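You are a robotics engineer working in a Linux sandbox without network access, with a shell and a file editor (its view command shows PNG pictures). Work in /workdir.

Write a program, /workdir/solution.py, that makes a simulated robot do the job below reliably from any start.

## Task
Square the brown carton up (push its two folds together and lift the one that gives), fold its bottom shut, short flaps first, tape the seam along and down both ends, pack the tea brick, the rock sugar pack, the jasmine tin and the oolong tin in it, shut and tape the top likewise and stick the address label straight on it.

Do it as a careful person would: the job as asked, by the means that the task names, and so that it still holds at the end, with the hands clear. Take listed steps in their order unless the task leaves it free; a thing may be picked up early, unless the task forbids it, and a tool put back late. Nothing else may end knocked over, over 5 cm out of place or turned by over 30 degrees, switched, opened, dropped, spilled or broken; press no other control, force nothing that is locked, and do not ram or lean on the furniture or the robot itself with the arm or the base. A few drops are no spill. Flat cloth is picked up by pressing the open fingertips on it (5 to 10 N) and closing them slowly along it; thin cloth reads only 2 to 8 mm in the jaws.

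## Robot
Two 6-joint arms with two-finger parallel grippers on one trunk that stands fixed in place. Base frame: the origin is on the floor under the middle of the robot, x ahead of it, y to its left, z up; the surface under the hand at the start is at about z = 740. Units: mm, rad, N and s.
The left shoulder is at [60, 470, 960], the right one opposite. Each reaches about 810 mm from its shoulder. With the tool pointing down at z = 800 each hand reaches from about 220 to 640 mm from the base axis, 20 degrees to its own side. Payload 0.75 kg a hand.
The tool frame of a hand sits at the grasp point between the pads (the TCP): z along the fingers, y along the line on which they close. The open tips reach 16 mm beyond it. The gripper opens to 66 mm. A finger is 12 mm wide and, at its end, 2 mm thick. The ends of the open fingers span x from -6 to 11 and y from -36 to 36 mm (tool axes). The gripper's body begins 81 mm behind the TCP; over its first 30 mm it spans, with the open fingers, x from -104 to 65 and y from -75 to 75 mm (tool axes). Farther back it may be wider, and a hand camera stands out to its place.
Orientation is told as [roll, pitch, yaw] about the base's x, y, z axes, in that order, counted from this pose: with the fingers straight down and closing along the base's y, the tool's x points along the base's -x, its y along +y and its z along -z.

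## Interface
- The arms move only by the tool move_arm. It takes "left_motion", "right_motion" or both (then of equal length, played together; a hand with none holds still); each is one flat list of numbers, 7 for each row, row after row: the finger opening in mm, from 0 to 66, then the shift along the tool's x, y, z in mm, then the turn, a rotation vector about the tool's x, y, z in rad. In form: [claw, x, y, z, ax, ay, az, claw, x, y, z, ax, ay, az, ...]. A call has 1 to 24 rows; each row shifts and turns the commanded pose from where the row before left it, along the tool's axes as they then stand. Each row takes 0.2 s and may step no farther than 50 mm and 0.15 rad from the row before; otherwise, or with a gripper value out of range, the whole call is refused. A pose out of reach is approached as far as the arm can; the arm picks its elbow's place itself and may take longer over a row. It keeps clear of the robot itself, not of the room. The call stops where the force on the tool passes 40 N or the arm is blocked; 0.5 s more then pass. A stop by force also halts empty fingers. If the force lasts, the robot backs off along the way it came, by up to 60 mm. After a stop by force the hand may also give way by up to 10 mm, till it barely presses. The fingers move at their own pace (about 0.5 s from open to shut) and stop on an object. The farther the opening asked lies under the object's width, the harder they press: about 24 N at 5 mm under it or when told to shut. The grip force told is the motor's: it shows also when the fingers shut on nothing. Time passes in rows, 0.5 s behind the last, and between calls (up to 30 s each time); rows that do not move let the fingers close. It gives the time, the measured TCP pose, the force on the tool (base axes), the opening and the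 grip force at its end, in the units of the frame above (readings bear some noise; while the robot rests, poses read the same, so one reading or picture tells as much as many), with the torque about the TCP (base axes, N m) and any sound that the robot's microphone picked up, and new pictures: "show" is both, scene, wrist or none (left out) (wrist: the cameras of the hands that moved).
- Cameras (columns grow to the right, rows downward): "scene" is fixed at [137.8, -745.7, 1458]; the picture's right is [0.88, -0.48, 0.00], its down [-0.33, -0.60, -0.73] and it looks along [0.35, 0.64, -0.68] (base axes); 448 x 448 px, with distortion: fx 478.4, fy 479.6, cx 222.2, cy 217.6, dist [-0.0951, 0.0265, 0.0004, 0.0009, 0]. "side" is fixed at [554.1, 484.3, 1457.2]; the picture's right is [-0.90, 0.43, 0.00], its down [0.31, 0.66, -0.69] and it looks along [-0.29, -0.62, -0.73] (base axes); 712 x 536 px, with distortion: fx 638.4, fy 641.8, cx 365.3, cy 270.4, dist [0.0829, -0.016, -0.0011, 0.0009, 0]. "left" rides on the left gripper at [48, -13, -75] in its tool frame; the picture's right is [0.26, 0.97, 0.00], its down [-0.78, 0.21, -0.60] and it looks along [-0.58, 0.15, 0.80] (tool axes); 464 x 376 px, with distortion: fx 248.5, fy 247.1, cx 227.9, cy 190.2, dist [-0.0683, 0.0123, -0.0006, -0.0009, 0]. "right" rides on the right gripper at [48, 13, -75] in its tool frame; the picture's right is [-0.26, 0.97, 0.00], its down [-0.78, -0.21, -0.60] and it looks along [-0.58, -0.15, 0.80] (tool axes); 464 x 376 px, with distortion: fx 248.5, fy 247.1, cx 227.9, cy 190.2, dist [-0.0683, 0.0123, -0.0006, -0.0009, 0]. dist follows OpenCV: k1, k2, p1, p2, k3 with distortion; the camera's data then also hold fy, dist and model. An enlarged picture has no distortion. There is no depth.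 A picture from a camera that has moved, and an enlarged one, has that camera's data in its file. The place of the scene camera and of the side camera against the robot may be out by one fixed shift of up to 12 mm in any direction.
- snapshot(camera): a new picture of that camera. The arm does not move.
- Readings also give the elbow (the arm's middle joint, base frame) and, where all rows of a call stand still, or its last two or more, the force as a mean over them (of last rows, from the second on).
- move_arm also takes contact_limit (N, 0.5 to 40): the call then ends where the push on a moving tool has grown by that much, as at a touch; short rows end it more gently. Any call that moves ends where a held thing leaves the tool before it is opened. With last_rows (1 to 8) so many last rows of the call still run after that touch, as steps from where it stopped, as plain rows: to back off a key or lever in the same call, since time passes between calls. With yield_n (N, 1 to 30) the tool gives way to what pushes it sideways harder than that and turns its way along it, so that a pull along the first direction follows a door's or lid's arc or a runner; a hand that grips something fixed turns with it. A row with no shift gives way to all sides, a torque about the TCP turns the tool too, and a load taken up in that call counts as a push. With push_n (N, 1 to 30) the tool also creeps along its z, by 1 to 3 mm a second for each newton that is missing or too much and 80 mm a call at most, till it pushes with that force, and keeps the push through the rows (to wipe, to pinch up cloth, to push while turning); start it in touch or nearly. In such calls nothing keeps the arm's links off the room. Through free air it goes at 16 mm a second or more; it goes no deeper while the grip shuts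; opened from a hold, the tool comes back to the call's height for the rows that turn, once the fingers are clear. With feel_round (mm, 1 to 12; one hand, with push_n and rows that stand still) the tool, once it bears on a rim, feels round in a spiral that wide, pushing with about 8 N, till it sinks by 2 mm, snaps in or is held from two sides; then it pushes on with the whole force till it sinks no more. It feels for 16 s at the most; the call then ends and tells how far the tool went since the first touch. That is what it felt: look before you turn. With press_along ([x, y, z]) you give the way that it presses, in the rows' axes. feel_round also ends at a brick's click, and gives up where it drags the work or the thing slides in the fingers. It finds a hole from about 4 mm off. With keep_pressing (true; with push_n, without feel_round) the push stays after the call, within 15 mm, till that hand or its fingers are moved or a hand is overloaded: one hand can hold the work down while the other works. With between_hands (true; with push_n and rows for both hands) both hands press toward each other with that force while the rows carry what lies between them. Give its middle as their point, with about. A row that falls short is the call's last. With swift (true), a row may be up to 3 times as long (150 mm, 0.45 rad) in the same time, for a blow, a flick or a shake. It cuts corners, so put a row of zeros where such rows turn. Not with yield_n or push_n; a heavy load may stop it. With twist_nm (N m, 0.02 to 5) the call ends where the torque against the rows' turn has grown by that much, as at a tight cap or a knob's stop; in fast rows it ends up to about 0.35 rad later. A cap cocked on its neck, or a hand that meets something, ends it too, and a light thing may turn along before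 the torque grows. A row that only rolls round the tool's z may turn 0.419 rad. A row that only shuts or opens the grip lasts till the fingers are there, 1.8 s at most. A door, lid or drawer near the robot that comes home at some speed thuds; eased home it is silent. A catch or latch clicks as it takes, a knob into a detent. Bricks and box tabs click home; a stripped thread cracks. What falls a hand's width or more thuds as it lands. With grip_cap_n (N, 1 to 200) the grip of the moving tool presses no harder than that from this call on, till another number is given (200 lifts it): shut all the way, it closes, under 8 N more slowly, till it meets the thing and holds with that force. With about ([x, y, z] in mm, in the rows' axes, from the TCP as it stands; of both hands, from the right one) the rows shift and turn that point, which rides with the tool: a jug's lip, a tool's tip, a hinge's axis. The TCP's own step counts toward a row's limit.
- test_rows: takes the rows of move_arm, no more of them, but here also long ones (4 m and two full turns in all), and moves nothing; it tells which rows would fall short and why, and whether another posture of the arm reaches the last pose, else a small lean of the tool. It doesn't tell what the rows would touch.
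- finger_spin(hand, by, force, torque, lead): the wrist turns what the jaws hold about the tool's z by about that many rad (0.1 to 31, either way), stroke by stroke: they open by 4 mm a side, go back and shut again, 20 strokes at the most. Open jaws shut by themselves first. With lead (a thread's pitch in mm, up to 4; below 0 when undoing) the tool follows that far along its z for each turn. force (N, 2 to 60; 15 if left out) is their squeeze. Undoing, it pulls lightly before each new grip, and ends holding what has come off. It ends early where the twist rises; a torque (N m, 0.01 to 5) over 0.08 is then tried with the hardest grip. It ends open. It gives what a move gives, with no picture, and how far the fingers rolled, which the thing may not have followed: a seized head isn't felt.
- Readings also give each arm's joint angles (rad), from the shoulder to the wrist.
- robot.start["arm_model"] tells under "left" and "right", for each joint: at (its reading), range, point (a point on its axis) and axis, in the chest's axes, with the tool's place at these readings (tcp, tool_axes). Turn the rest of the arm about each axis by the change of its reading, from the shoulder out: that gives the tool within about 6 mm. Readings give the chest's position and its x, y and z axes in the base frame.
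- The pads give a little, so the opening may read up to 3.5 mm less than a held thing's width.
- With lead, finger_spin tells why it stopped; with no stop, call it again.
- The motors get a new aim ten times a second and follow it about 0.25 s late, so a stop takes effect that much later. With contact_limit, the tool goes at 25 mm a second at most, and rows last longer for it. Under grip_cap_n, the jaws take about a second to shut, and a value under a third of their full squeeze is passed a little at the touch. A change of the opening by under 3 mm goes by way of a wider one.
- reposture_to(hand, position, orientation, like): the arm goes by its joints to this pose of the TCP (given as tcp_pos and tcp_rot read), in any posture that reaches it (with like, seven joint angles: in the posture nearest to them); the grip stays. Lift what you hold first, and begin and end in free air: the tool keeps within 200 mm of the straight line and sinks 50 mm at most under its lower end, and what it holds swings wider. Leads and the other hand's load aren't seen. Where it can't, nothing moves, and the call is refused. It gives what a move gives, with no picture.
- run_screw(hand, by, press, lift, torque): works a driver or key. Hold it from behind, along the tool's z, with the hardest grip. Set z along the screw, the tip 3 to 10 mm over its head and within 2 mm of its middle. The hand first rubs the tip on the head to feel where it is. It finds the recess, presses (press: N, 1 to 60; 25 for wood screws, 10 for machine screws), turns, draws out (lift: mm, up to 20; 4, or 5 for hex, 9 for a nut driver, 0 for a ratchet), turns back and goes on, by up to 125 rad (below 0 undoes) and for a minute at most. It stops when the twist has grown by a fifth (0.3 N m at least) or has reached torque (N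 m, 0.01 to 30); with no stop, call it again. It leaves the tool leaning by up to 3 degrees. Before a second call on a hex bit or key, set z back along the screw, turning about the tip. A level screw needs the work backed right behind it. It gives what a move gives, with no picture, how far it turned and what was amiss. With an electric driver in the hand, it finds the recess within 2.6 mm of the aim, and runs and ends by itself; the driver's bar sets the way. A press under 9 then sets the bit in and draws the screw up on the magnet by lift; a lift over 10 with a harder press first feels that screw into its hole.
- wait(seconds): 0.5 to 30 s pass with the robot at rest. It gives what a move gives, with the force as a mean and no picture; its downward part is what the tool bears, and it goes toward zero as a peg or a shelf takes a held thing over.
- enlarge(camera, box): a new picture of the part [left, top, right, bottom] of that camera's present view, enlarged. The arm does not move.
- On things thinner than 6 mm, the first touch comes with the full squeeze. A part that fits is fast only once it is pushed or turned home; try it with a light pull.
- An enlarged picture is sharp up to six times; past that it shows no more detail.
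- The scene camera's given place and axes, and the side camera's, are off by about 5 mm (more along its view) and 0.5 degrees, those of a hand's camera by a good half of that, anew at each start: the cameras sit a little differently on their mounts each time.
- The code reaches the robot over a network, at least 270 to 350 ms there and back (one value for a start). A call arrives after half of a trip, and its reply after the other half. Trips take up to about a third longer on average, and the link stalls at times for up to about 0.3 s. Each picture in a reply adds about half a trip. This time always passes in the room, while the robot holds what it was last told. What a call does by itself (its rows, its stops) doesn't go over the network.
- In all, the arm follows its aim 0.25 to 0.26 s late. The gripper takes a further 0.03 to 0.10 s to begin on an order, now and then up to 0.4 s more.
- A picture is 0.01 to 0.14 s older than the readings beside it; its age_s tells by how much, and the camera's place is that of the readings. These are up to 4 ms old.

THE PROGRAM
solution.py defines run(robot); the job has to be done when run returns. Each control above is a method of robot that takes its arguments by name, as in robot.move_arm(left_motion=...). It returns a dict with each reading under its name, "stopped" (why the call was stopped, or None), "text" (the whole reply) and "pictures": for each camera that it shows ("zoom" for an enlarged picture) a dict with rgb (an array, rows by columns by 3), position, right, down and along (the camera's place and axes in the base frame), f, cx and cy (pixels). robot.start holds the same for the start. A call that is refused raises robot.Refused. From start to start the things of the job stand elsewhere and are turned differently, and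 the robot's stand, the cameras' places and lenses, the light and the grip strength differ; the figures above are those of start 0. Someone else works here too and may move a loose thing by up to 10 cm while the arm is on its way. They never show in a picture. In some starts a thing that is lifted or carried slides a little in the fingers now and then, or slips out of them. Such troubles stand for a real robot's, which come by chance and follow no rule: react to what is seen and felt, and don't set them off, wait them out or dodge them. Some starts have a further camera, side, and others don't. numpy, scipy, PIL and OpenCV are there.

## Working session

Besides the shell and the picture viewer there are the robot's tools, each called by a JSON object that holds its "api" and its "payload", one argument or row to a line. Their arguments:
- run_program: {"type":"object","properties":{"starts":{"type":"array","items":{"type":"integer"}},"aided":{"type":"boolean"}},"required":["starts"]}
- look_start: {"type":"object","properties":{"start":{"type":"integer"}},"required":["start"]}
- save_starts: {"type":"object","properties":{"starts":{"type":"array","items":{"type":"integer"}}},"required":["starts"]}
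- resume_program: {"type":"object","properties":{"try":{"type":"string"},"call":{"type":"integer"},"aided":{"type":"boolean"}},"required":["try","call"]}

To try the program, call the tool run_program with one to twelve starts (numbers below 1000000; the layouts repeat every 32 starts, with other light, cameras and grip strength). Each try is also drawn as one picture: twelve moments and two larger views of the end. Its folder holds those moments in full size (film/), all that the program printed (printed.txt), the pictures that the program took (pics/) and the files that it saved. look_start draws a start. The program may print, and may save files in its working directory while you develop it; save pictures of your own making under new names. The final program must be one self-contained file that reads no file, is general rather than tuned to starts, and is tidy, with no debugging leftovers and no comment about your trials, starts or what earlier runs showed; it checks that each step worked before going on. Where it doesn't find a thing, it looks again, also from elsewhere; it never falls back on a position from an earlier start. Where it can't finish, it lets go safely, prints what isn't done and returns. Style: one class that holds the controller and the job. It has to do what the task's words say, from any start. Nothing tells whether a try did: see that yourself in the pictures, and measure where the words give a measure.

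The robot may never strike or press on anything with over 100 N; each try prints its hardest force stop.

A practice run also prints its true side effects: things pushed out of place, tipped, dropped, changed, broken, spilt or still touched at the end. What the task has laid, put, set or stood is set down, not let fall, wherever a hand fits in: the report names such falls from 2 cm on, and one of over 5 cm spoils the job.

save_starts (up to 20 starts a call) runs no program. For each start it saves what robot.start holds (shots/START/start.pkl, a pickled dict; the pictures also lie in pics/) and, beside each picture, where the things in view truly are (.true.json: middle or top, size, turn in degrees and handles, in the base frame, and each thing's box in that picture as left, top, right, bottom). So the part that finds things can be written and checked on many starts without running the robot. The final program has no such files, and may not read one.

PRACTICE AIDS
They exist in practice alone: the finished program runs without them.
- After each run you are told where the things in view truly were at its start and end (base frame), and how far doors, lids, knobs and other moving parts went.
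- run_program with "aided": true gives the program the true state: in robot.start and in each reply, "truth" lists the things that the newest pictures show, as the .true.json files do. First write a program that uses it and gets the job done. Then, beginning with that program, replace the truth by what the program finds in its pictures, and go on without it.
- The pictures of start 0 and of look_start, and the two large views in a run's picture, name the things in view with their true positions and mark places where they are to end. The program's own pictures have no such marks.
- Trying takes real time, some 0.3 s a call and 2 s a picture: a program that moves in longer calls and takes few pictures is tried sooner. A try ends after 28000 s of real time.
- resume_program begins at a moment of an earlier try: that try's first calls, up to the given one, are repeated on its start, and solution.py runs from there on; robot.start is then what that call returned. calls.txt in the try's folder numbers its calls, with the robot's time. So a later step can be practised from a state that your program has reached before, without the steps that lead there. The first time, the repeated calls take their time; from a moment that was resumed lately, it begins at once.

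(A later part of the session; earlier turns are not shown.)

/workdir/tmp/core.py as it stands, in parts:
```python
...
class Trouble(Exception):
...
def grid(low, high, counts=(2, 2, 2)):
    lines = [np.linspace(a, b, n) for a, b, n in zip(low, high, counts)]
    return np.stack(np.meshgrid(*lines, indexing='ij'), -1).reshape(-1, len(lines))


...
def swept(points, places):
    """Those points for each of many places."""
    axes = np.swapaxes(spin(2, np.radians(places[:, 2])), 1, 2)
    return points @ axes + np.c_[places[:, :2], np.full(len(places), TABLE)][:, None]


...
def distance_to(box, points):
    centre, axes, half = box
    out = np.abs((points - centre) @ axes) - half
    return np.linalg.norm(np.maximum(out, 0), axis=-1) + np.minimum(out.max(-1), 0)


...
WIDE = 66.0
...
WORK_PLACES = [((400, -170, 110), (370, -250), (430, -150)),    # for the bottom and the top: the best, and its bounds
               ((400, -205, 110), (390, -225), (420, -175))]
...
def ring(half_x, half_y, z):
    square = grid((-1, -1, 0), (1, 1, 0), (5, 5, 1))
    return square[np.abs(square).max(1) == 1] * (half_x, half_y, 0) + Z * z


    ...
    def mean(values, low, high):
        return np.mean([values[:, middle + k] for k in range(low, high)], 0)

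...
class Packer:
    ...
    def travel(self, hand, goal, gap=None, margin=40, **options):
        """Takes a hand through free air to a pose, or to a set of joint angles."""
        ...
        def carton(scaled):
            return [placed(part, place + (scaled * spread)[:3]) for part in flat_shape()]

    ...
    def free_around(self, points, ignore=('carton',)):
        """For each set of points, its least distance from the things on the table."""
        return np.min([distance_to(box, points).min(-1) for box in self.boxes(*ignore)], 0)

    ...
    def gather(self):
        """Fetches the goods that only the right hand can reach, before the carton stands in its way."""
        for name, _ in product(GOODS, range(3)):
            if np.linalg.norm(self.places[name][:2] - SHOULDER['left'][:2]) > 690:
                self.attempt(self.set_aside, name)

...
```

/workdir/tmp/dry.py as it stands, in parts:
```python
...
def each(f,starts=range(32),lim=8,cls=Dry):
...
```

```bash
cd /workdir && cat tmp/run.py; sed -n 1,58p src/z_dev.py; sed -n 70,110p src/z_dev.py; sed -n 60,80p tmp/dry.py
```

```text
FP = {3: [319.4, 152.5, 1061.5], 5: [327.8, 133.0, 1040.2], 9: [339.1, 100.3, 1035.7], 7: [332.2, 122.0, 992.3], 20: [332.3, 120.5, 1011.6], 28: [382.9, 167.5, 972.5]}
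def which(robot):
    return next((s for s, p in FP.items() if np.abs(np.array(p) - robot.start['left_tcp_pos']).max() < 0.6), None)

def drops(robot, stages):
    j = job(robot, stop=4)
    for k in stages:
        print('==== drop', k)
        def once():
            seat, right = by_tip(np.zeros(3), ON_GUN, GUN_GRIP), j.arms['right']
            if k < 20:
                way = j.choose_gun_way(j.fetch_gun(), seat)
                j.grip_gun(*way[:2], True); j.hold('right', 'tape gun', *seat); right.load.weight /= 2
                j.go('right', *way[2:k + 1], step=18)
            else:
                j.take_gun(); j.hang_gun()
                j.go('right', j.rolling((-END - 67, 30, 205, 0)), step=20)
                if k == 21: j.go('right', j.rolling((-END - 52, -40, 250, 0)), step=20)
                if k == 22: j.go('right', j.rolling((-END, 70, 190, 0)), j.rolling((END + 60, 90, 175, 0)), step=20)
        j.attempt(once)
        try:
            j.grip('right', 34); j.robot.wait(seconds=3); j.shift('right', Z * 30)
        except Trouble as t:
            print(t)
        j.snap('scene'); j.grip('right', 0); j.back_off('right'); j.snap('scene')
        print('!! fell', k, j.true_place('red tape gun'), j.robot.T['red tape gun']['handles'], j.arms['right'].load.name)
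        try:
            j.attempt(j.put_gun_back, tries=4)
        except Trouble as t:
            print('!! drop', k, t); j.snap(*j.cameras); return
        print('!! ok', k, j.true_place('red tape gun'), j.robot.T['red tape gun']['handles'], j.homes['tape gun'])
        j.save('d%d' % k)

@guarded
def run(robot):
    s = which(robot)
    plan = {5: (9, 15, 12, 16, 18, 14), 20: (15, 16, 11, 17, 14, 19)}
    if s in plan:
        return drops(robot, plan[s])
    job(robot)


# DEV -------------------------------------------------------------------------------------------------------------
import pickle, glob, time, traceback
np.set_printoptions(precision=1, suppress=True, linewidth=200)


TRUE = {'tape gun': 'red tape gun', 'label': 'address label', **{g: g for g in GOODS}}
WATCH = set(TRUE.values()) | {'brown carton'}
CUR = []


class Proxy:
    def __init__(s, robot):
        s.robot, s.start, s.Refused, s.calls, s.T, s.new = robot, robot.start, robot.Refused, 0, {}, {}
        s.note(robot.start)

    def note(s, r):
        s.new = {t['name']: t for t in r.get('truth', [])} or s.new
        for k, t in s.new.items():
            o = s.T.get(k)
            if o and 'centre' in t and 'centre' in o and k in WATCH:
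                d = np.array(t['centre']) - o['centre']
                if np.linalg.norm(d[:2]) > 25 and abs(d[2]) < 4 and t['centre'][2] < 850 and CUR and not any(a.load.name for a in CUR[0].arms.values()):
                    print('   JUMP', s.calls, k, d, round(t['yaw'] - o['yaw']))
        s.T.update(s.new)

    def __getattr__(s, k):
        def f(**a):
            s.calls += 1
            if time.time() > DEADLINE: raise SystemError('out of real time')
            r = getattr(s.robot, k)(**a)
            s.note(r)
            return r
        return f


class Dev(Packer):
    def save(s, tag):
        d = {k: v for k, v in s.__dict__.items() if k not in ("robot", "reading") and not callable(v)}
        pickle.dump((s.robot.calls, d, {k: v for k, v in s.reading.items() if k != 'pictures'}, s.robot.T), open(f'st_{tag}.pkl', 'wb'))
        print(f'[{tag} call {s.robot.calls} t {s.reading["clock"]:.0f} cpu {time.process_time():.0f}]')

    def load(s, path):
        s.robot.calls, d, s.reading, T = pickle.load(open(path, 'rb'))
        for a in d['arms'].values():
            if not hasattr(a.load, 'weight'): a.load = EMPTY
        d['models'] = {k: min(MODELS[k], key=lambda m: np.abs(m.parts[0] - v.parts[0]).sum() if m.parts[0].shape == v.parts[0].shape else 1e9) for k, v in d['models'].items()}
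        s.__dict__.update(d); s.robot.T = {**T, **s.robot.T}

    def tr(s, tag=''):
        T = s.robot.T; c = T.get('brown carton'); e = ''
        if c and not s.carton.lying:
            P = s.places['carton']; d = np.array(c['centre'][:2]) - P[:2]; yaw = P[2] + wrap(c['yaw'] - P[2], 180)
            n = heading(yaw + 90)[:2]; d = d - n * 81.5 * np.sign(d @ n)
            e = 'off(a,y,yaw) %.0f %.0f %.0f z %.0f tilt %.0f' % (d @ heading(P[2])[:2], d @ heading(P[2] + 90)[:2], yaw - P[2], c['centre'][2], c['tilt'])
        print('   ', tag, e or c and (np.array(c['centre']), c['yaw'], c['tilt']), ' '.join(''.join(w[0] for w in k.split()[2:4]).upper() + '=%.0f' % t['now'] for k, t in sorted(T.items()) if 'now' in t and abs(t['now']) > 1.5 and k.split()[2:4] not in (['back', 'wall'], ['right', 'wall'])))

def begin(robot, resume=None):
    if resume is None:
        return Dev(Proxy(robot))
    job = Dev.__new__(Dev); job.robot = Proxy(robot)
    job.load(glob.glob(f'/workdir/runs/{resume[0]:03d}_start{resume[1]}/st_{resume[2]}.pkl')[0])
    return job


def guarded(f):
    def run(robot):
        try:
            f(robot)
        except Exception:
            print(traceback.format_exc()); builtins.print(traceback.format_exc()[-400:])
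    return run


def true_gun(s):
    t = s.robot.new.get('red tape gun')
    if not t or s.arms['right'].load.name != 'tape gun': return ''
    o, a = s.carried('right')
    return 'true-held handle', np.array(t['handles'][0]) - (o + a @ [0, 0, 29]), 'centre', np.array(t['centre']) - (o + a @ [93.5, 17, 29]), 'tilt', t['tilt'], round(np.degrees(np.arccos(a[2, 2])))
Dev.true_gun = true_gun


def gun_rep(s, first=0, tag=''):
    P = s.places['carton']; R = turn(Z, P[2]); f = lambda p: (p - placed(Z * s.top_height(), P)) @ R
    a = s.aim('right'); t = s.robot.new.get('red tape gun'); e = ''
    if t:
        h, c = np.array(t['handles'][0]), np.array(t['centre']); A = s.carried('right')[1]
        u, w = unit(A @ [93.5, 17, 0]), unit(c - h); A = rotation(np.cross(u, w)) @ A; d = A[:, 0] @ R
        roller = f(h + A @ [235, -33.5, 0]); C = s.robot.new.get('brown carton')
        if C:
            yaw = P[2] + wrap(C['yaw'] - P[2], 180); n = heading(yaw + 90); o = np.r_[C['centre'][:2], 0]
            o = o - n * 81.5 * np.sign((o - np.r_[P[:2], 0]) @ n)
            roller = (h + A @ [235, -33.5, 0] - o - Z * (TABLE + s.top_height())) @ turn(Z, yaw)
        e = 'TRUE %s phi %.0f dip %.0f' % (roller.round(), np.degrees(np.arctan2(-d[0], d[2])) % 360, np.degrees(np.arcsin(d[1])))
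    print(s.robot.calls, tag, 'aim', f(a[0] + a[1] @ s.arms['right'].load.tip).round(), 'at', f(s.tip('right')).round(), 'F', (s.reading['right_force'] @ R).round(), e, ''.join(w[0] for w in ' '.join(s.sounds[first:]).replace(',', '').split() if w in ('rip', 'snap')).upper(), s.brief())
Dev.gun_rep = gun_rep


    global _one
    def _one(n):
        LOGS.clear(); j=cls(n); t=time.time(); e=''
        try: e=f(j) or ''
        except Trouble as x: e='!! %s @%s'%(x,[fr.name for fr in traceback.extract_tb(x.__traceback__)][2:5])
        return '%d %s | %s'%(n,e,j.show(lim))
    _one.__qualname__='_one'
    with Pool(2) as p:
        for r in p.imap(_one,starts): print(r)
```

```bash
cd /workdir && cmp solution.py tmp/final_109.py && echo same && wc solution.py && python3 dev/ends.py 110 && cp tmp/o.png tmp/ends110.png && python3 dev/walls.py 110 && cp tmp/o.png tmp/walls110.png; grep -n "def work_place" -A60 src/d_square.py
```

```text
same
  2374  15026 126234 solution.py
runs/110_start118 [(231, 234), (307, 309), (630, 632), (700, 702)]
runs/110_start68 [(273, 275), (626, 628), (693, 695)]
runs/110_start70 [(298, 300), (371, 373), (715, 717), (793, 795)]
runs/110_start74 [(212, 214), (285, 287), (605, 607), (676, 678)]
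runs/110_start75 [(205, 207), (277, 279), (647, 649), (695, 697), (770, 773), (781, 783)]
runs/110_start79 [(213, 215), (306, 308), (623, 625), (711, 713)]
runs/110_start81 [(230, 233), (320, 322), (647, 649), (737, 739)]
runs/110_start83 [(217, 219), (294, 296), (594, 596), (662, 664)]
runs/110_start85 [(207, 209), (279, 281), (614, 616), (680, 682)]
runs/110_start87 []
163:    def work_place(self):
164-        """Where the carton is best shut, taped and turned over: within reach of both arms and clear of the things."""
165-        body = np.vstack([ring(120, 90, 20), ring(120, 135, 60), grid((120, -90, 70), (190, 90, 70), (2, 5, 1))])
166-        best, low, high = WORK_PLACES[self.carton.sealed]
167-        goals = grid((*low, best[2]), (*high, best[2]), (7, 11, 1))
168-        support = swept(ring(113, 83, 0), goals)[..., 0].min(1) - self.edge
169-        scores = np.minimum.reduce([self.free_around(swept(body, goals)), support + 25, np.full(len(goals), 25)])
170-        return goals[(scores - np.linalg.norm(goals - best, axis=1) * 0.2).argmax()]
171-
172-    def stand_up(self):
173-        """Takes the carton by its far long flap (the upper one while it lies) and stands it at the work place."""
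174-        self.see_carton()
175-        carton, start, goal = self.carton, self.places['carton'], self.work_place()
176-        far, change, self.homes['carton'] = self.middle_height(), way_to(start, goal), goal
177-
178-        def plan(along, skew, roll):
179-            poses = []
180-            for t, lift in ((0, 0), (0.02, 8), (0.2, 14), (0.4, 12), (0.6, 10), (0.8, 10), (1, 10)):
181-                tilt, shear = 90 * (1 - t) * carton.lying, carton.shear * (1 - t)
182-                height = far * cos(tilt) + (HALF_WIDE * cos(shear) + 1.5) * sin(tilt) + lift
183-                pinched = along - HALF_WIDE * sin(shear), -HALF_WIDE * cos(shear), HINGE_LONG + FLAP - 15
184-                point = turn(X, -tilt) @ pinched
185-                axes = turn(X, -tilt * 8 / 9) @ turn(Y, skew) @ DOWN @ turn(Z, roll)
186-                poses.append((placed(point + Z * height, start + change * t), turn(Z, start[2] + change[2] * t) @ axes))
187-            return [backed(poses[0], 50)] + poses + [shifted(poses[-1], Z * 42)]
188-
189-        way = self.choose('right', plan, (0, 25, 50), (0, -15, 15, -30, 30), (0, 180), gap=50, ignore=('carton',))
190-        self.travel('right', way[0], 50)
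191-        self.settle('right')
192-        self.go('right', way[1], step=20)
193-        if not 1 < self.grip('right', 0) < 7:
194-            self.grip('right', 50)
195-            self.go('right', way[0])
196-            raise Trouble('the flap was missed')
197-        self.go('right', *way[2:-1], step=18)
198-        self.settle('right', within=3)
199-        self.go('right', (*shifted(way[-2], -Z * 10), -Z * 2), step=6)
200-        self.note_carton(goal, lying=False, shear=0.0)
201-        self.rep('set'); self.tr()  # DEV
202-        if not carton.sealed:
203-            push = [self.on_carton((HALF_LONG + off, 55, far + 25), lean(180, 33)) for off in (62, -12, 40)]
204-            self.travel('left', push[0][:2], 0)
205-            self.go('left', push[1], step=8)
206-            self.rep('square'); self.tr()  # DEV
207-            self.go('left', push[2], step=8)
208-            self.rep('back'); self.tr()  # DEV
209-        self.grip('right', 40)
210-        self.go('right', (*way[-1], Z * 0))Traceback (most recent call last):
  File "/workdir/dev/walls.py", line 17, in <module>
    for p in (*found[1], *found[-1]):
               ~~~~~^^^
IndexError: list index out of range
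```

View /workdir/tmp/ends110.png

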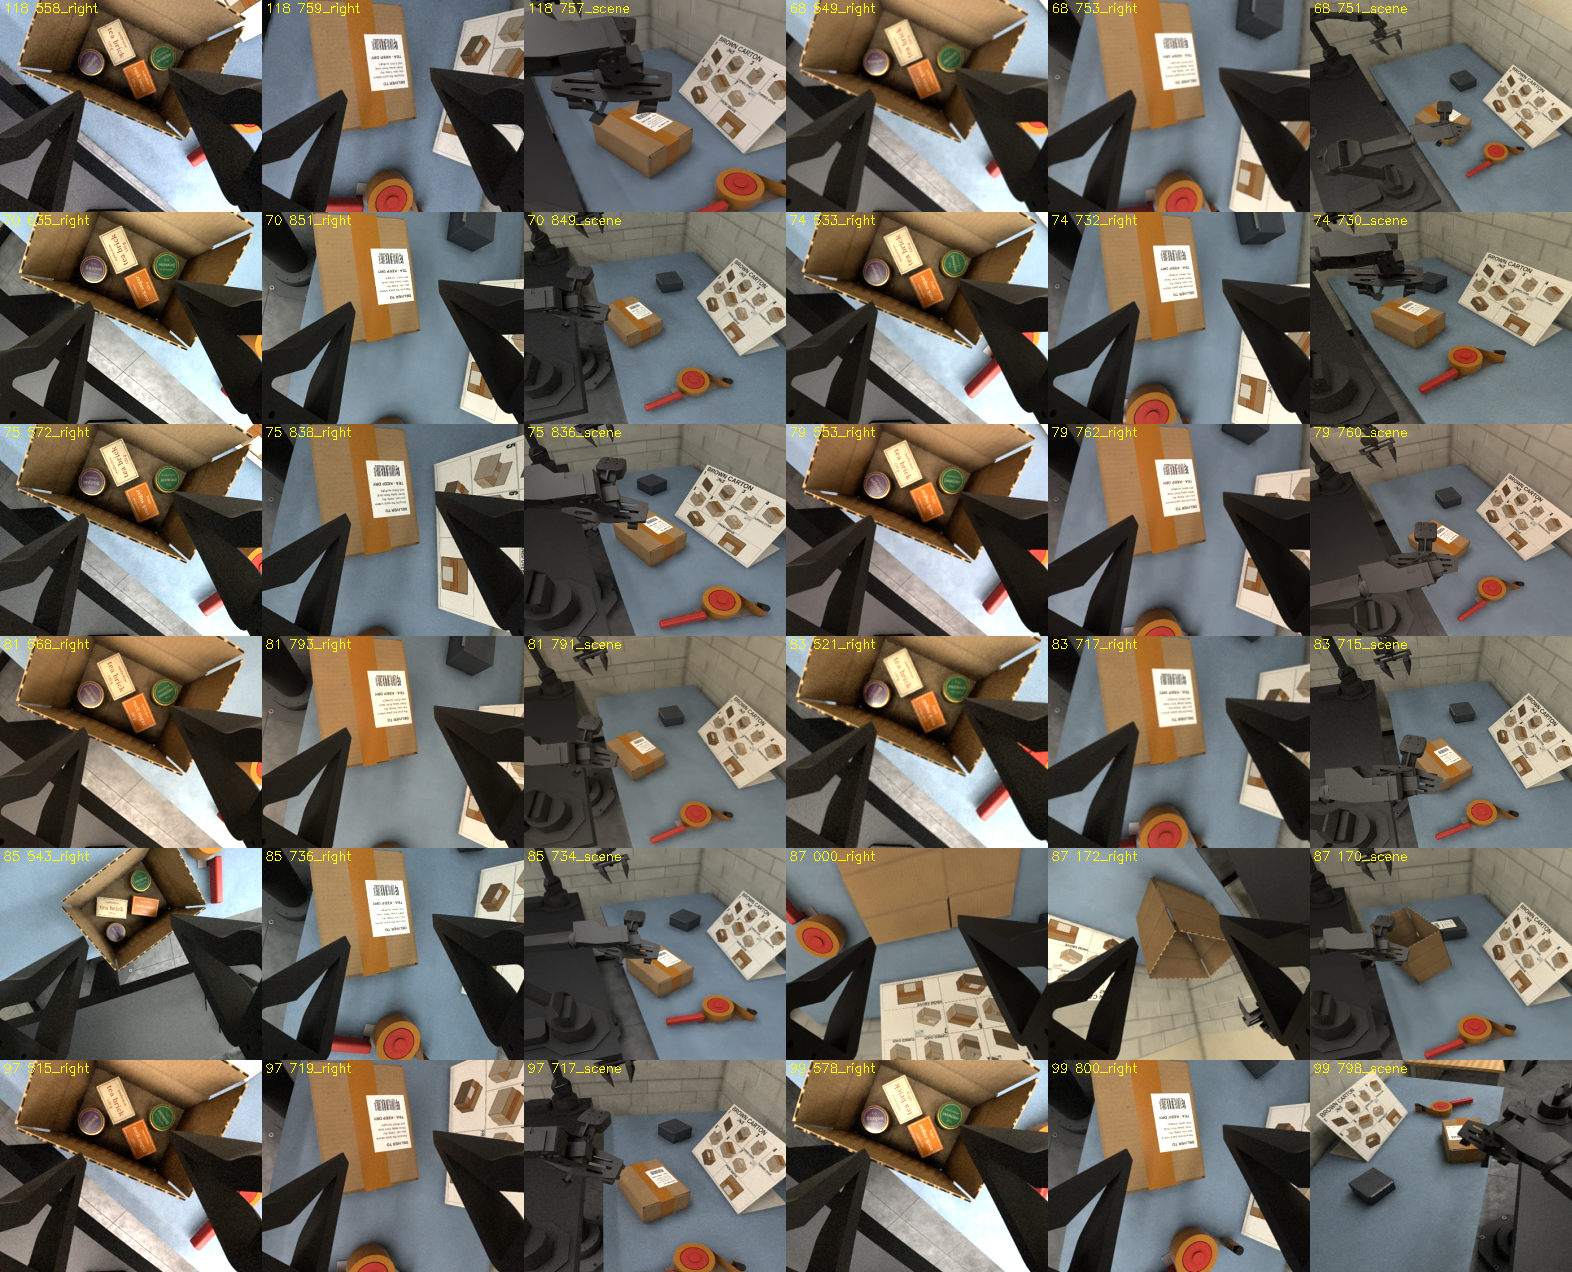

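```bash
cd /workdir && cat dev/walls.py; cat dev/ends.py; cat tmp/w1.py; cat tmp/dry.py; cat tmp/d14.py; grep -n "WORK_PLACES" -B1 -A3 src/*.py | head -40; grep -n "def free_around" -A22 src/*.py; grep -n "^def ring" -A10 src/*.py; grep -n "^def swept" -A10 src/*.py
```

```text
"""contact sheet of the looks at both end walls after each taping"""
import sys, glob, json, numpy as np, cv2, os
run = sys.argv[1]; rows = []
num = lambda p: int(os.path.basename(p).split('_')[0])
for d in sorted(glob.glob(f'runs/{run}_start*')):
    pics = sorted(glob.glob(d + '/pics/*.png'), key=num)
    cams = [os.path.basename(p)[:-4].split('_')[1] for p in pics]
    found = []
    for k in range(len(pics) - 1):
        if cams[k] == 'right' and cams[k + 1] == 'left' and os.path.exists(pics[k][:-3] + 'json') and os.path.exists(pics[k + 1][:-3] + 'json'):
            a, b = (json.load(open(p[:-3] + 'json')) for p in pics[k:k + 2])
            pa, pb = np.array(a['position']), np.array(b['position'])
            if num(pics[k]) > 200 and num(pics[k + 1]) - num(pics[k]) in (2, 3, 4, 5) and pa[1] < -300 and pb[1] > -100 and pa[2] < 1200 and pb[2] < 1200 and a['along'][1] > 0 and b['along'][1] < 0:
                found.append((pics[k], pics[k + 1]))
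    print(d, [(num(a), num(b)) for a, b in found])
    cells = []
    for p in (*found[1], *found[-1]):
        im = cv2.imread(p); im = cv2.resize(im, (232, 188), interpolation=cv2.INTER_AREA)
        im = np.clip(im * (100 / im.mean()), 0, 255).astype(np.uint8)
        cv2.putText(im, d.split('start')[1] + ' ' + os.path.basename(p)[:-4], (3, 12), 0, 0.42, (0, 255, 255)); cells.append(im)
    rows.append(np.hstack(cells))
if len(rows) % 2: rows.append(rows[0] * 0)
cv2.imwrite('tmp/o.png', np.vstack([np.hstack(rows[k:k + 2]) for k in range(0, len(rows), 2)]))
"""contact sheets for a batch: look into the packed carton, last label look, and the end"""
import sys, glob, json, numpy as np, cv2, os
run = sys.argv[1]; rows = []
for d in sorted(glob.glob(f'runs/{run}_start*')):
    pics = sorted(glob.glob(d + '/pics/*_right.png'), key=lambda p: int(os.path.basename(p).split('_')[0]))
    info = [(p, json.load(open(p[:-3] + 'json'))) for p in pics if os.path.exists(p[:-3] + 'json')]
    def down(j):
        pos, al = np.array(j['position']), np.array(j['along'])
        return al[2] < -0.85 and np.linalg.norm(pos[:2] - (400, -205)) < 75 and pos[2] > 1050
    inside = [p for p, j in info[len(info) // 2:-2] if down(j)]
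    scenes = sorted(glob.glob(d + '/pics/*_scene.png'), key=lambda p: int(os.path.basename(p).split('_')[0]))
    cells = []
    for p in (inside[-1] if inside else pics[0], pics[-1], scenes[-1]):
        im = cv2.imread(p); im = cv2.resize(im, (262, 212), interpolation=cv2.INTER_AREA)
        im = np.clip(im * (100 / im.mean()), 0, 255).astype(np.uint8)
        cv2.putText(im, d.split('start')[1] + ' ' + os.path.basename(p)[:-4], (3, 12), 0, 0.42, (0, 255, 255)); cells.append(im)
    rows.append(np.hstack(cells))
if len(rows) % 2: rows.append(rows[0] * 0)
cv2.imwrite('tmp/o.png', np.vstack([np.hstack(rows[k:k + 2]) for k in range(0, len(rows), 2)]))
from off import *
import glob
print(sorted(glob.glob('runs/107_start55/st_*')))
j=load(107,55,'2'); print({k:v for k,v in j.places.items()}, j.edge, j.carton)
for tin in ((480,-30,10),(480,-30,50),(420,-30,70)):
    j.note('oolong tin',tin); print(tin,j.work_place())
    body = np.vstack([ring(120, 90, 20), ring(120, 135, 60), grid((120, -90, 70), (190, 90, 70), (2, 5, 1))])
    best, low, high = WORK_PLACES[0]
    goals = grid((*low, best[2]), (*high, best[2]), (7, 11, 1))
    print(j.free_around(swept(body, goals)).reshape(7,11).round())
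from off import *
import traceback
LAY2=pickle.load(open('tmp/lay2.pkl','rb'))
import core; core.print=lambda *a,**k: LOGS.append(' '.join(map(str,a)))
LOGS=[]
class Null:
    calls=0
    def __getattr__(s,k): return lambda *a,**k:None
class Dry(Packer):
    def __init__(s,n):
        s.arms={h:SimpleNamespace(offset=np.zeros(6),shift=np.zeros(3),gap=WIDE,load=EMPTY,goal=PARKED[h],trim=np.zeros(6),force=np.zeros(3),ordered=PARKED[h]) for h in HANDS}
        s.places,s.obstacles,s.sounds,s.homes,s.fallen,s.lane={}, {}, [], {}, set(), 4.0; s.models={k:m[0] for k,m in MODELS.items()}; s.robot=Null(); s.fixed=['scene']
        s.carton=SimpleNamespace(lying=True,sealed=False,shear=0.0,flaps=[0]*4); s.random=np.random.default_rng(0)
        P,s.edge=LAY2[n]; s.note_flat(P['carton'])
        for k in P:
            if k!='carton': s.note(k,P[k])
        s.homes=dict(s.places); s.worst={}; s.stage=''; s.held=set(); s.log=[]; s.setup()
    def setup(s): pass
    def told_joints(s,h): return s.arms[h].goal-s.arms[h].offset
    def order(s,h,q,f): return q
    def play(s,tracks,**o):
        for h,t in tracks.items():
            a=s.arms[h]; Q=np.vstack([np.linspace(p,q,3)[1:] for p,q in zip([a.ordered]+list(t[:-1]),t)]); a.ordered=t[-1]
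            c,r=s.spheres(h,Q); fn=sys._getframe(); names=[]
            while fn: names.append(fn.f_code.co_name); fn=fn.f_back
            st=[n for n in names if n not in('play','move','go','shift','grip','park','touch_down','grasp','look_at','look_from')]
            st=st[0] if st[0]!='travel' else 'travel/'+st[1]
            for k,b in list(s.obstacles.items())+[('body',ROBOT_BODY)]:
                if k!='carton' and k not in s.held:
                    d=min((distance_to(x,c)-r).min() for x in b); key=(st,h[0],k); s.worst[key]=min(s.worst.get(key,99),d)
            key=(st,h[0],'joint'); s.worst[key]=min(s.worst.get(key,99),(joint_room(Q-a.offset).min()+.1)*100)
            key=(st,h[0],'reach'); s.worst[key]=min(s.worst.get(key,99),(UPPER_ARM+FOREARM-np.linalg.norm(forward(h,Q)[3]-SHOULDER[h],axis=1)).min())
            key=(st,h[0],'base'); s.worst[key]=min(s.worst.get(key,99),np.linalg.norm((forward(h,Q)[3]-SHOULDER[h])[:,:2],axis=1).min()-175)
        (c,r),(c2,r2)=[s.spheres(h,s.arms[h].goal) for h in HANDS]; key=(st,'','arms'); s.worst[key]=min(s.worst.get(key,99),(cdist(c,c2)-r[:,None]-r2).min())
    def settle(s,*a,**k): pass
    def opening(s,h): return 3
    def touch_down(s,h,pose,f): s.go(h,pose); return 0
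    def see_flat(s): s.park(); return s.places['carton']
    def see_carton(s,hands=HANDS,states=()):
        if hands: s.park(*hands)
    def why(s,h,poses,gap=None,flipped=None):
        for p in poses:
            q,sl=s.solve(h,p[0],p[1],flipped); c,r=s.spheres(h,q,gap)
            D={k:min((distance_to(x,c)-r).min() for x in b) for k,b in list(s.obstacles.items())+[('body',ROBOT_BODY)]}; D['table']=(c[:,2]-r).min()-TABLE
            c2,r2=s.spheres(OTHER[h],s.arms[OTHER[h]].goal); D['other']=(cdist(c,c2)-r[:,None]-r2).min()
            print(p[0].round(),q.round(2).tolist(),'slack %.0f jr %.2f base %.0f'%(sl,joint_room(q),np.linalg.norm((forward(h,q)[3]-SHOULDER[h])[:2])),{k:round(v) for k,v in D.items() if v<25})
    def rep(s,*a): pass
    def shots(s): pass
    def gun_rep(s,*a): pass
    def true_place(s,*a): return ''
    def true_flat(s): return np.zeros(3)
    def see(s,n): return s.places[n]
    def see_again(s,n,v): return np.zeros(3)
    def snap(s,*a): return []
    def reposture(s,h): s.arms[h].ordered=s.arms[h].goal
    def tr(s,*a): pass
    def show(s,lim=8): return '; '.join('%s %s %s %.0f'%(*k,v) for k,v in s.worst.items() if v<lim)
def each(f,starts=range(32),lim=8,cls=Dry):
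    from multiprocessing import Pool
    global _one
    def _one(n):
        LOGS.clear(); j=cls(n); t=time.time(); e=''
        try: e=f(j) or ''
        except Trouble as x: e='!! %s @%s'%(x,[fr.name for fr in traceback.extract_tb(x.__traceback__)][2:5])
        return '%d %s | %s'%(n,e,j.show(lim))
    _one.__qualname__='_one'
    with Pool(2) as p:
        for r in p.imap(_one,starts): print(r)
from dry import *
class D(Dry):
    def opening(s,h): return s.models[s.cur].width-1 if getattr(s,'cur',0) else 3
    def pick(s,h,name,*a): s.cur=name; super().pick(h,name,*a); s.held={name}
    def in_carton(s): s.park("left"); [s.travel("right",q,WIDE) for q in spread_out(s.viewpoints("right", placed(Z * 25, s.places["carton"]), (320, 370, 420), (0, 8), margin=35),2)]; return set(GOODS)
    def look_from(s,h,g): s.travel(h,g,WIDE)
    def attempt(s,step,*a,tries=1): return step(*a)
def f(j):
    out=[]
    j.gather(); j.cur=0; j.held=set(); j.square_up(); j.stand_up(); j.fold_short_flaps(); j.fold_long_flaps()
    for off in ((70,-10,30),(-40,50,-20),(0,-80,0),(60,60,10)):
        j.park(); j.note_carton(j.homes['carton']+off)
        try: j.slide_carton(); out.append('ok')
        except Trouble as t: out.append(str(t)[4:12])
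    j.park(); j.worst={}; j.note_carton(j.homes['carton']); j.tip_over(); j.stand_up(); j.pack(); j.cur=0; j.held=set()
    for off in ((70,-10,30),(-40,50,-20),(0,-80,0),(60,60,10)):
        j.park(); j.note_carton(j.homes['carton']+off); w=dict(j.worst)
        try: j.slide_carton(); out.append('ok')
        except Trouble as t: out.append(str(t)[4:12])
        j.worst=w
    return ' '.join(out)+' relays %d'%sum('carry' in l or 'slide' in l for l in LOGS)
each(f,starts=range(0,32,3),cls=D,lim=0)
src/a_base.py-171-FLAT_PLACE = np.array([390.0, -250, -84])
src/a_base.py:172:WORK_PLACES = [((400, -170, 110), (370, -250), (430, -150)),    # for the bottom and the top: the best, and its bounds
src/a_base.py-173-               ((400, -205, 110), (390, -225), (420, -175))]
src/a_base.py-174-DOWN, TIP = np.diag([-1.0, 1, -1]), np.array([2.5, 0, 16])
src/a_base.py-175-EMPTY = SimpleNamespace(name=None, points=np.zeros((0, 3)), tip=TIP, middle=TIP, weight=0.0)    # a hand's load
--
src/d_square.py-165-        body = np.vstack([ring(120, 90, 20), ring(120, 135, 60), grid((120, -90, 70), (190, 90, 70), (2, 5, 1))])
src/d_square.py:166:        best, low, high = WORK_PLACES[self.carton.sealed]
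src/d_square.py-167-        goals = grid((*low, best[2]), (*high, best[2]), (7, 11, 1))
src/d_square.py-168-        support = swept(ring(113, 83, 0), goals)[..., 0].min(1) - self.edge
src/d_square.py-169-        scores = np.minimum.reduce([self.free_around(swept(body, goals)), support + 25, np.full(len(goals), 25)])
src/c_control.py:614:    def free_around(self, points, ignore=('carton',)):
src/c_control.py-615-        """For each set of points, its least distance from the things on the table."""
src/c_control.py-616-        return np.min([distance_to(box, points).min(-1) for box in self.boxes(*ignore)], 0)
src/b_vision.py:47:def ring(half_x, half_y, z):
src/b_vision.py-48-    square = grid((-1, -1, 0), (1, 1, 0), (5, 5, 1))
src/b_vision.py-49-    return square[np.abs(square).max(1) == 1] * (half_x, half_y, 0) + Z * z
src/b_vision.py-50-
src/b_vision.py-51-
src/b_vision.py-52-def thing(**looks):
src/b_vision.py-53-    """The model of a thing: its convex parts, the boxes round it, its colour, points that show that colour, and the
src/b_vision.py-54-    least share of its outline that has to agree."""
src/b_vision.py-55-    usual = {'around': None, 'inside': 'lit', 'outside': ('table', 'dark'), 'round': False, 'least': 0.1}
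src/b_vision.py-56-    return SimpleNamespace(**{**usual, **looks})
src/b_vision.py-57-
src/a_base.py:128:def swept(points, places):
src/a_base.py-129-    """Those points for each of many places."""
src/a_base.py-130-    axes = np.swapaxes(spin(2, np.radians(places[:, 2])), 1, 2)
src/a_base.py-131-    return points @ axes + np.c_[places[:, :2], np.full(len(places), TABLE)][:, None]
src/a_base.py-132-
src/a_base.py-133-
src/a_base.py-134-def block(place, low, high):
src/a_base.py-135-    """An obstacle: the box between two corners, given in the axes of a thing at that place."""
src/a_base.py-136-    low, high = np.array(low, float), np.array(high, float)
src/a_base.py-137-    return placed((low + high) / 2, place), turn(Z, place[2]), (high - low) / 2
src/a_base.py-138-
```

```bash
cd /workdir && sed -i 's/^    cells = \[\]$/    if len(found) < 2: continue\n    cells = []/' dev/walls.py && python3 dev/walls.py 110 | tail -3 && cp tmp/o.png tmp/walls110.png
cat > tmp/w2.py <<'E'
from dry import *
class D(Dry):
    def opening(s,h): return s.models[s.cur].width-1 if getattr(s,'cur',0) else 3
    def pick(s,h,name,*a): s.cur=name; super().pick(h,name,*a); s.held={name}
    def look_from(s,h,g): s.travel(h,g,WIDE)
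    def attempt(s,step,*a,tries=1): return step(*a)
def wp(self,z,w):
    body = np.vstack([ring(120, 90, 20), ring(120, w, z), grid((120, -90, 70), (190, 90, 70), (2, 5, 1))])
    best, low, high = WORK_PLACES[self.carton.sealed]
    goals = grid((*low, best[2]), (*high, best[2]), (7, 11, 1))
    support = swept(ring(113, 83, 0), goals)[..., 0].min(1) - self.edge
    scores = np.minimum.reduce([self.free_around(swept(body, goals)), support + 25, np.full(len(goals), 25)])
    g=goals[(scores - np.linalg.norm(goals - best, axis=1) * 0.2).argmax()]
    near={k:min(distance_to(b,swept(ring(113,83,20),g[None]))[0].min() for b in v) for k,v in self.obstacles.items() if k!='carton'}
    k=min(near,key=near.get)
    return '%s %s %.0f'%(g[:2].astype(int),k[:6],near[k])
def f(j):
    j.gather(); j.cur=0; j.held=set(); j.worst={}
    out=[]
    for sealed in (0,1):
        j.carton.sealed=bool(sealed)
        a,b=wp(j,60,135),wp(j,20,135)
        out.append(a+(' -> '+b if a!=b else ''))
    return ' || '.join(out)
each(f,cls=D,lim=-99)
E
cd tmp && time python3 w2.py
```

```text
runs/110_start87 []
runs/110_start97 [(208, 211), (282, 284), (591, 593), (661, 663)]
runs/110_start99 [(245, 248), (321, 323), (677, 679), (749, 751)]sh: line 1: tmp/core.py: No such file or directory
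Traceback (most recent call last):
  File "/workdir/tmp/w2.py", line 1, in <module>
    from dry import *
  File "/workdir/tmp/dry.py", line 3, in <module>
    LAY2=pickle.load(open('tmp/lay2.pkl','rb'))
                     ~~~~^^^^^^^^^^^^^^^^^^^^^
FileNotFoundError: [Errno 2] No such file or directory: 'tmp/lay2.pkl'

real	0m0.484s
user	0m0.567s
sys	0m0.062s
```

View /workdir/tmp/walls110.png

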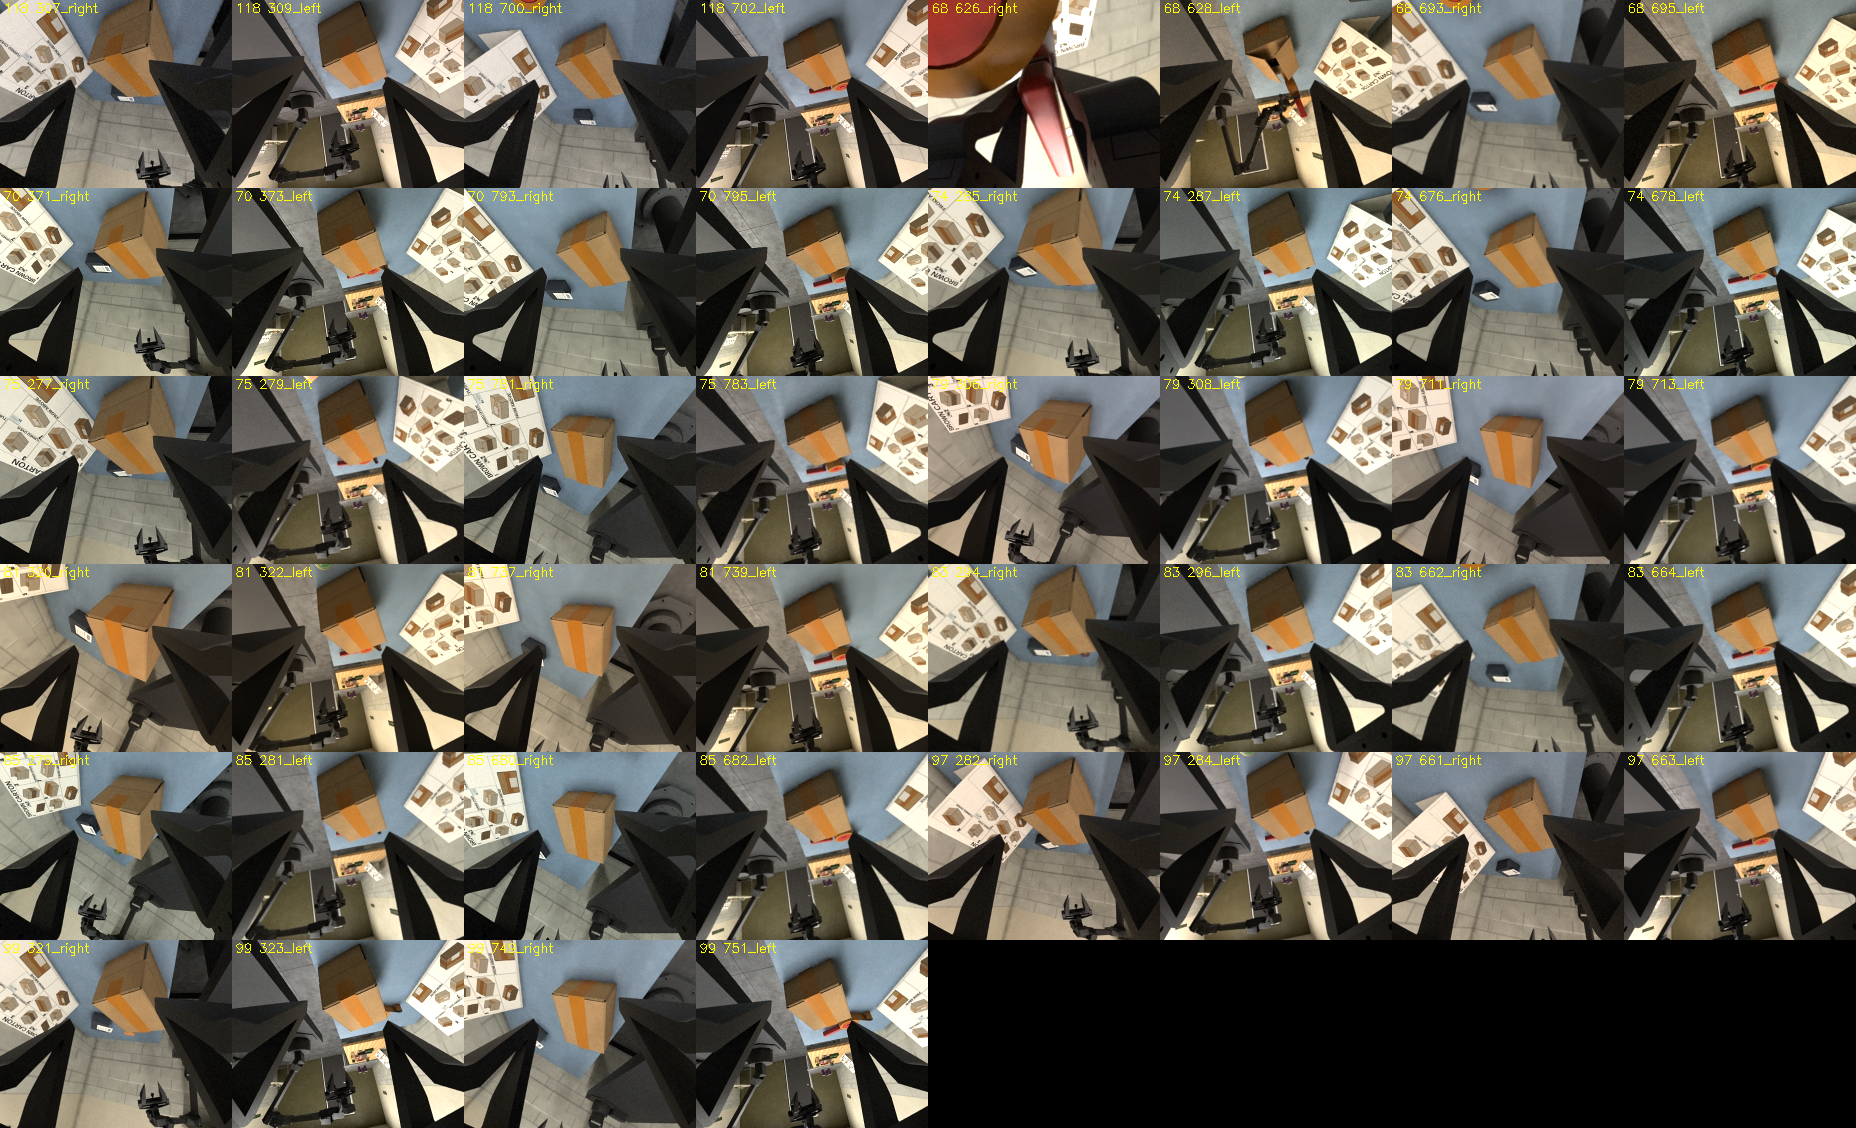

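```bash
cd /workdir && time python3 tmp/w2.py; python3 - <<'E'
import cv2,numpy as np
ims=[cv2.imread(f'runs/110_start68/pics/{p}.png') for p in ('273_right','275_left')]
ims=[np.clip(i*(100/i.mean()),0,255).astype(np.uint8) for i in ims]
cv2.imwrite('tmp/o68.png',np.hstack(ims))
E
```

```text
0 [ 380 -180] tea br 28 -> [ 380 -190] tea br 36 || [ 390 -205] tea br 54 | 
1 [ 400 -170] jasmin 46 || [ 400 -205] jasmin 77 | 
2 [ 410 -170] tea br 67 || [ 410 -205] tea br 102 | 
3 [ 410 -170] tea br 71 || [ 410 -205] tape g 83 | 
4 [ 400 -170] tea br 64 || [ 400 -205] tea br 96 | 
5 [ 400 -170] jasmin 96 || [ 400 -205] jasmin 127 | 
6 [ 400 -170] jasmin 66 || [ 400 -205] jasmin 100 | 
7 [ 400 -170] tea br 47 -> [ 410 -180] tea br 52 || [ 400 -205] tea br 79 | 
8 [ 400 -180] oolong 57 -> [ 400 -190] oolong 64 || [ 400 -205] oolong 76 | 
9 [ 400 -170] jasmin 37 || [ 400 -205] jasmin 69 | 
10 [ 400 -170] tea br 92 || [ 400 -205] tape g 107 | 
11 [ 400 -170] rock s 64 || [ 400 -205] rock s 96 | 
12 [ 400 -170] tea br 78 || [ 400 -205] board 106 | 
13 [ 400 -170] jasmin 97 || [ 400 -205] jasmin 129 | 
14 [ 420 -210] tea br 29 -> [ 410 -220] tea br 31 || [ 410 -220] tea br 31 | 
15 [ 400 -170] jasmin 84 || [ 400 -205] jasmin 118 | 
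16 [ 400 -170] jasmin 71 || [ 400 -205] jasmin 102 | 
17 [ 410 -170] jasmin 46 || [ 410 -205] jasmin 81 | 
18 [ 400 -170] jasmin 112 || [ 405 -205] tape g 134 | 
19 [ 400 -170] tape g 137 || [ 400 -205] tape g 104 | 
20 [ 400 -190] tea br 37 || [ 400 -205] tea br 52 | 
21 [ 400 -170] tea br 118 || [ 405 -205] tape g 109 | 
22 [ 400 -170] jasmin 79 || [ 400 -205] oolong 105 | 
23 [ 380 -170] jasmin 30 -> [ 370 -190] jasmin 40 || [ 400 -205] oolong 63 -> [ 400 -215] oolong 69 | 
24 [ 400 -170] jasmin 63 || [ 400 -205] jasmin 96 | 
25 [ 410 -170] tea br 87 || [ 410 -205] tea br 120 | 
26 [ 410 -210] tea br 32 || [ 405 -215] tea br 32 | 
27 [ 400 -170] jasmin 59 || [ 400 -205] jasmin 91 | 
28 [ 400 -170] tea br 75 || [ 400 -205] tea br 107 | 
29 [ 400 -170] tea br 36 -> [ 370 -200] tea br 77 || [ 400 -205] tea br 54 -> [ 390 -225] tea br 74 | 
30 [ 400 -170] jasmin 114 || [ 400 -205] tape g 93 | 
31 [ 400 -170] tape g 73 || [ 400 -205] tape g 43 | 
real	0m2.478s
user	0m3.853s
sys	0m0.231s
```

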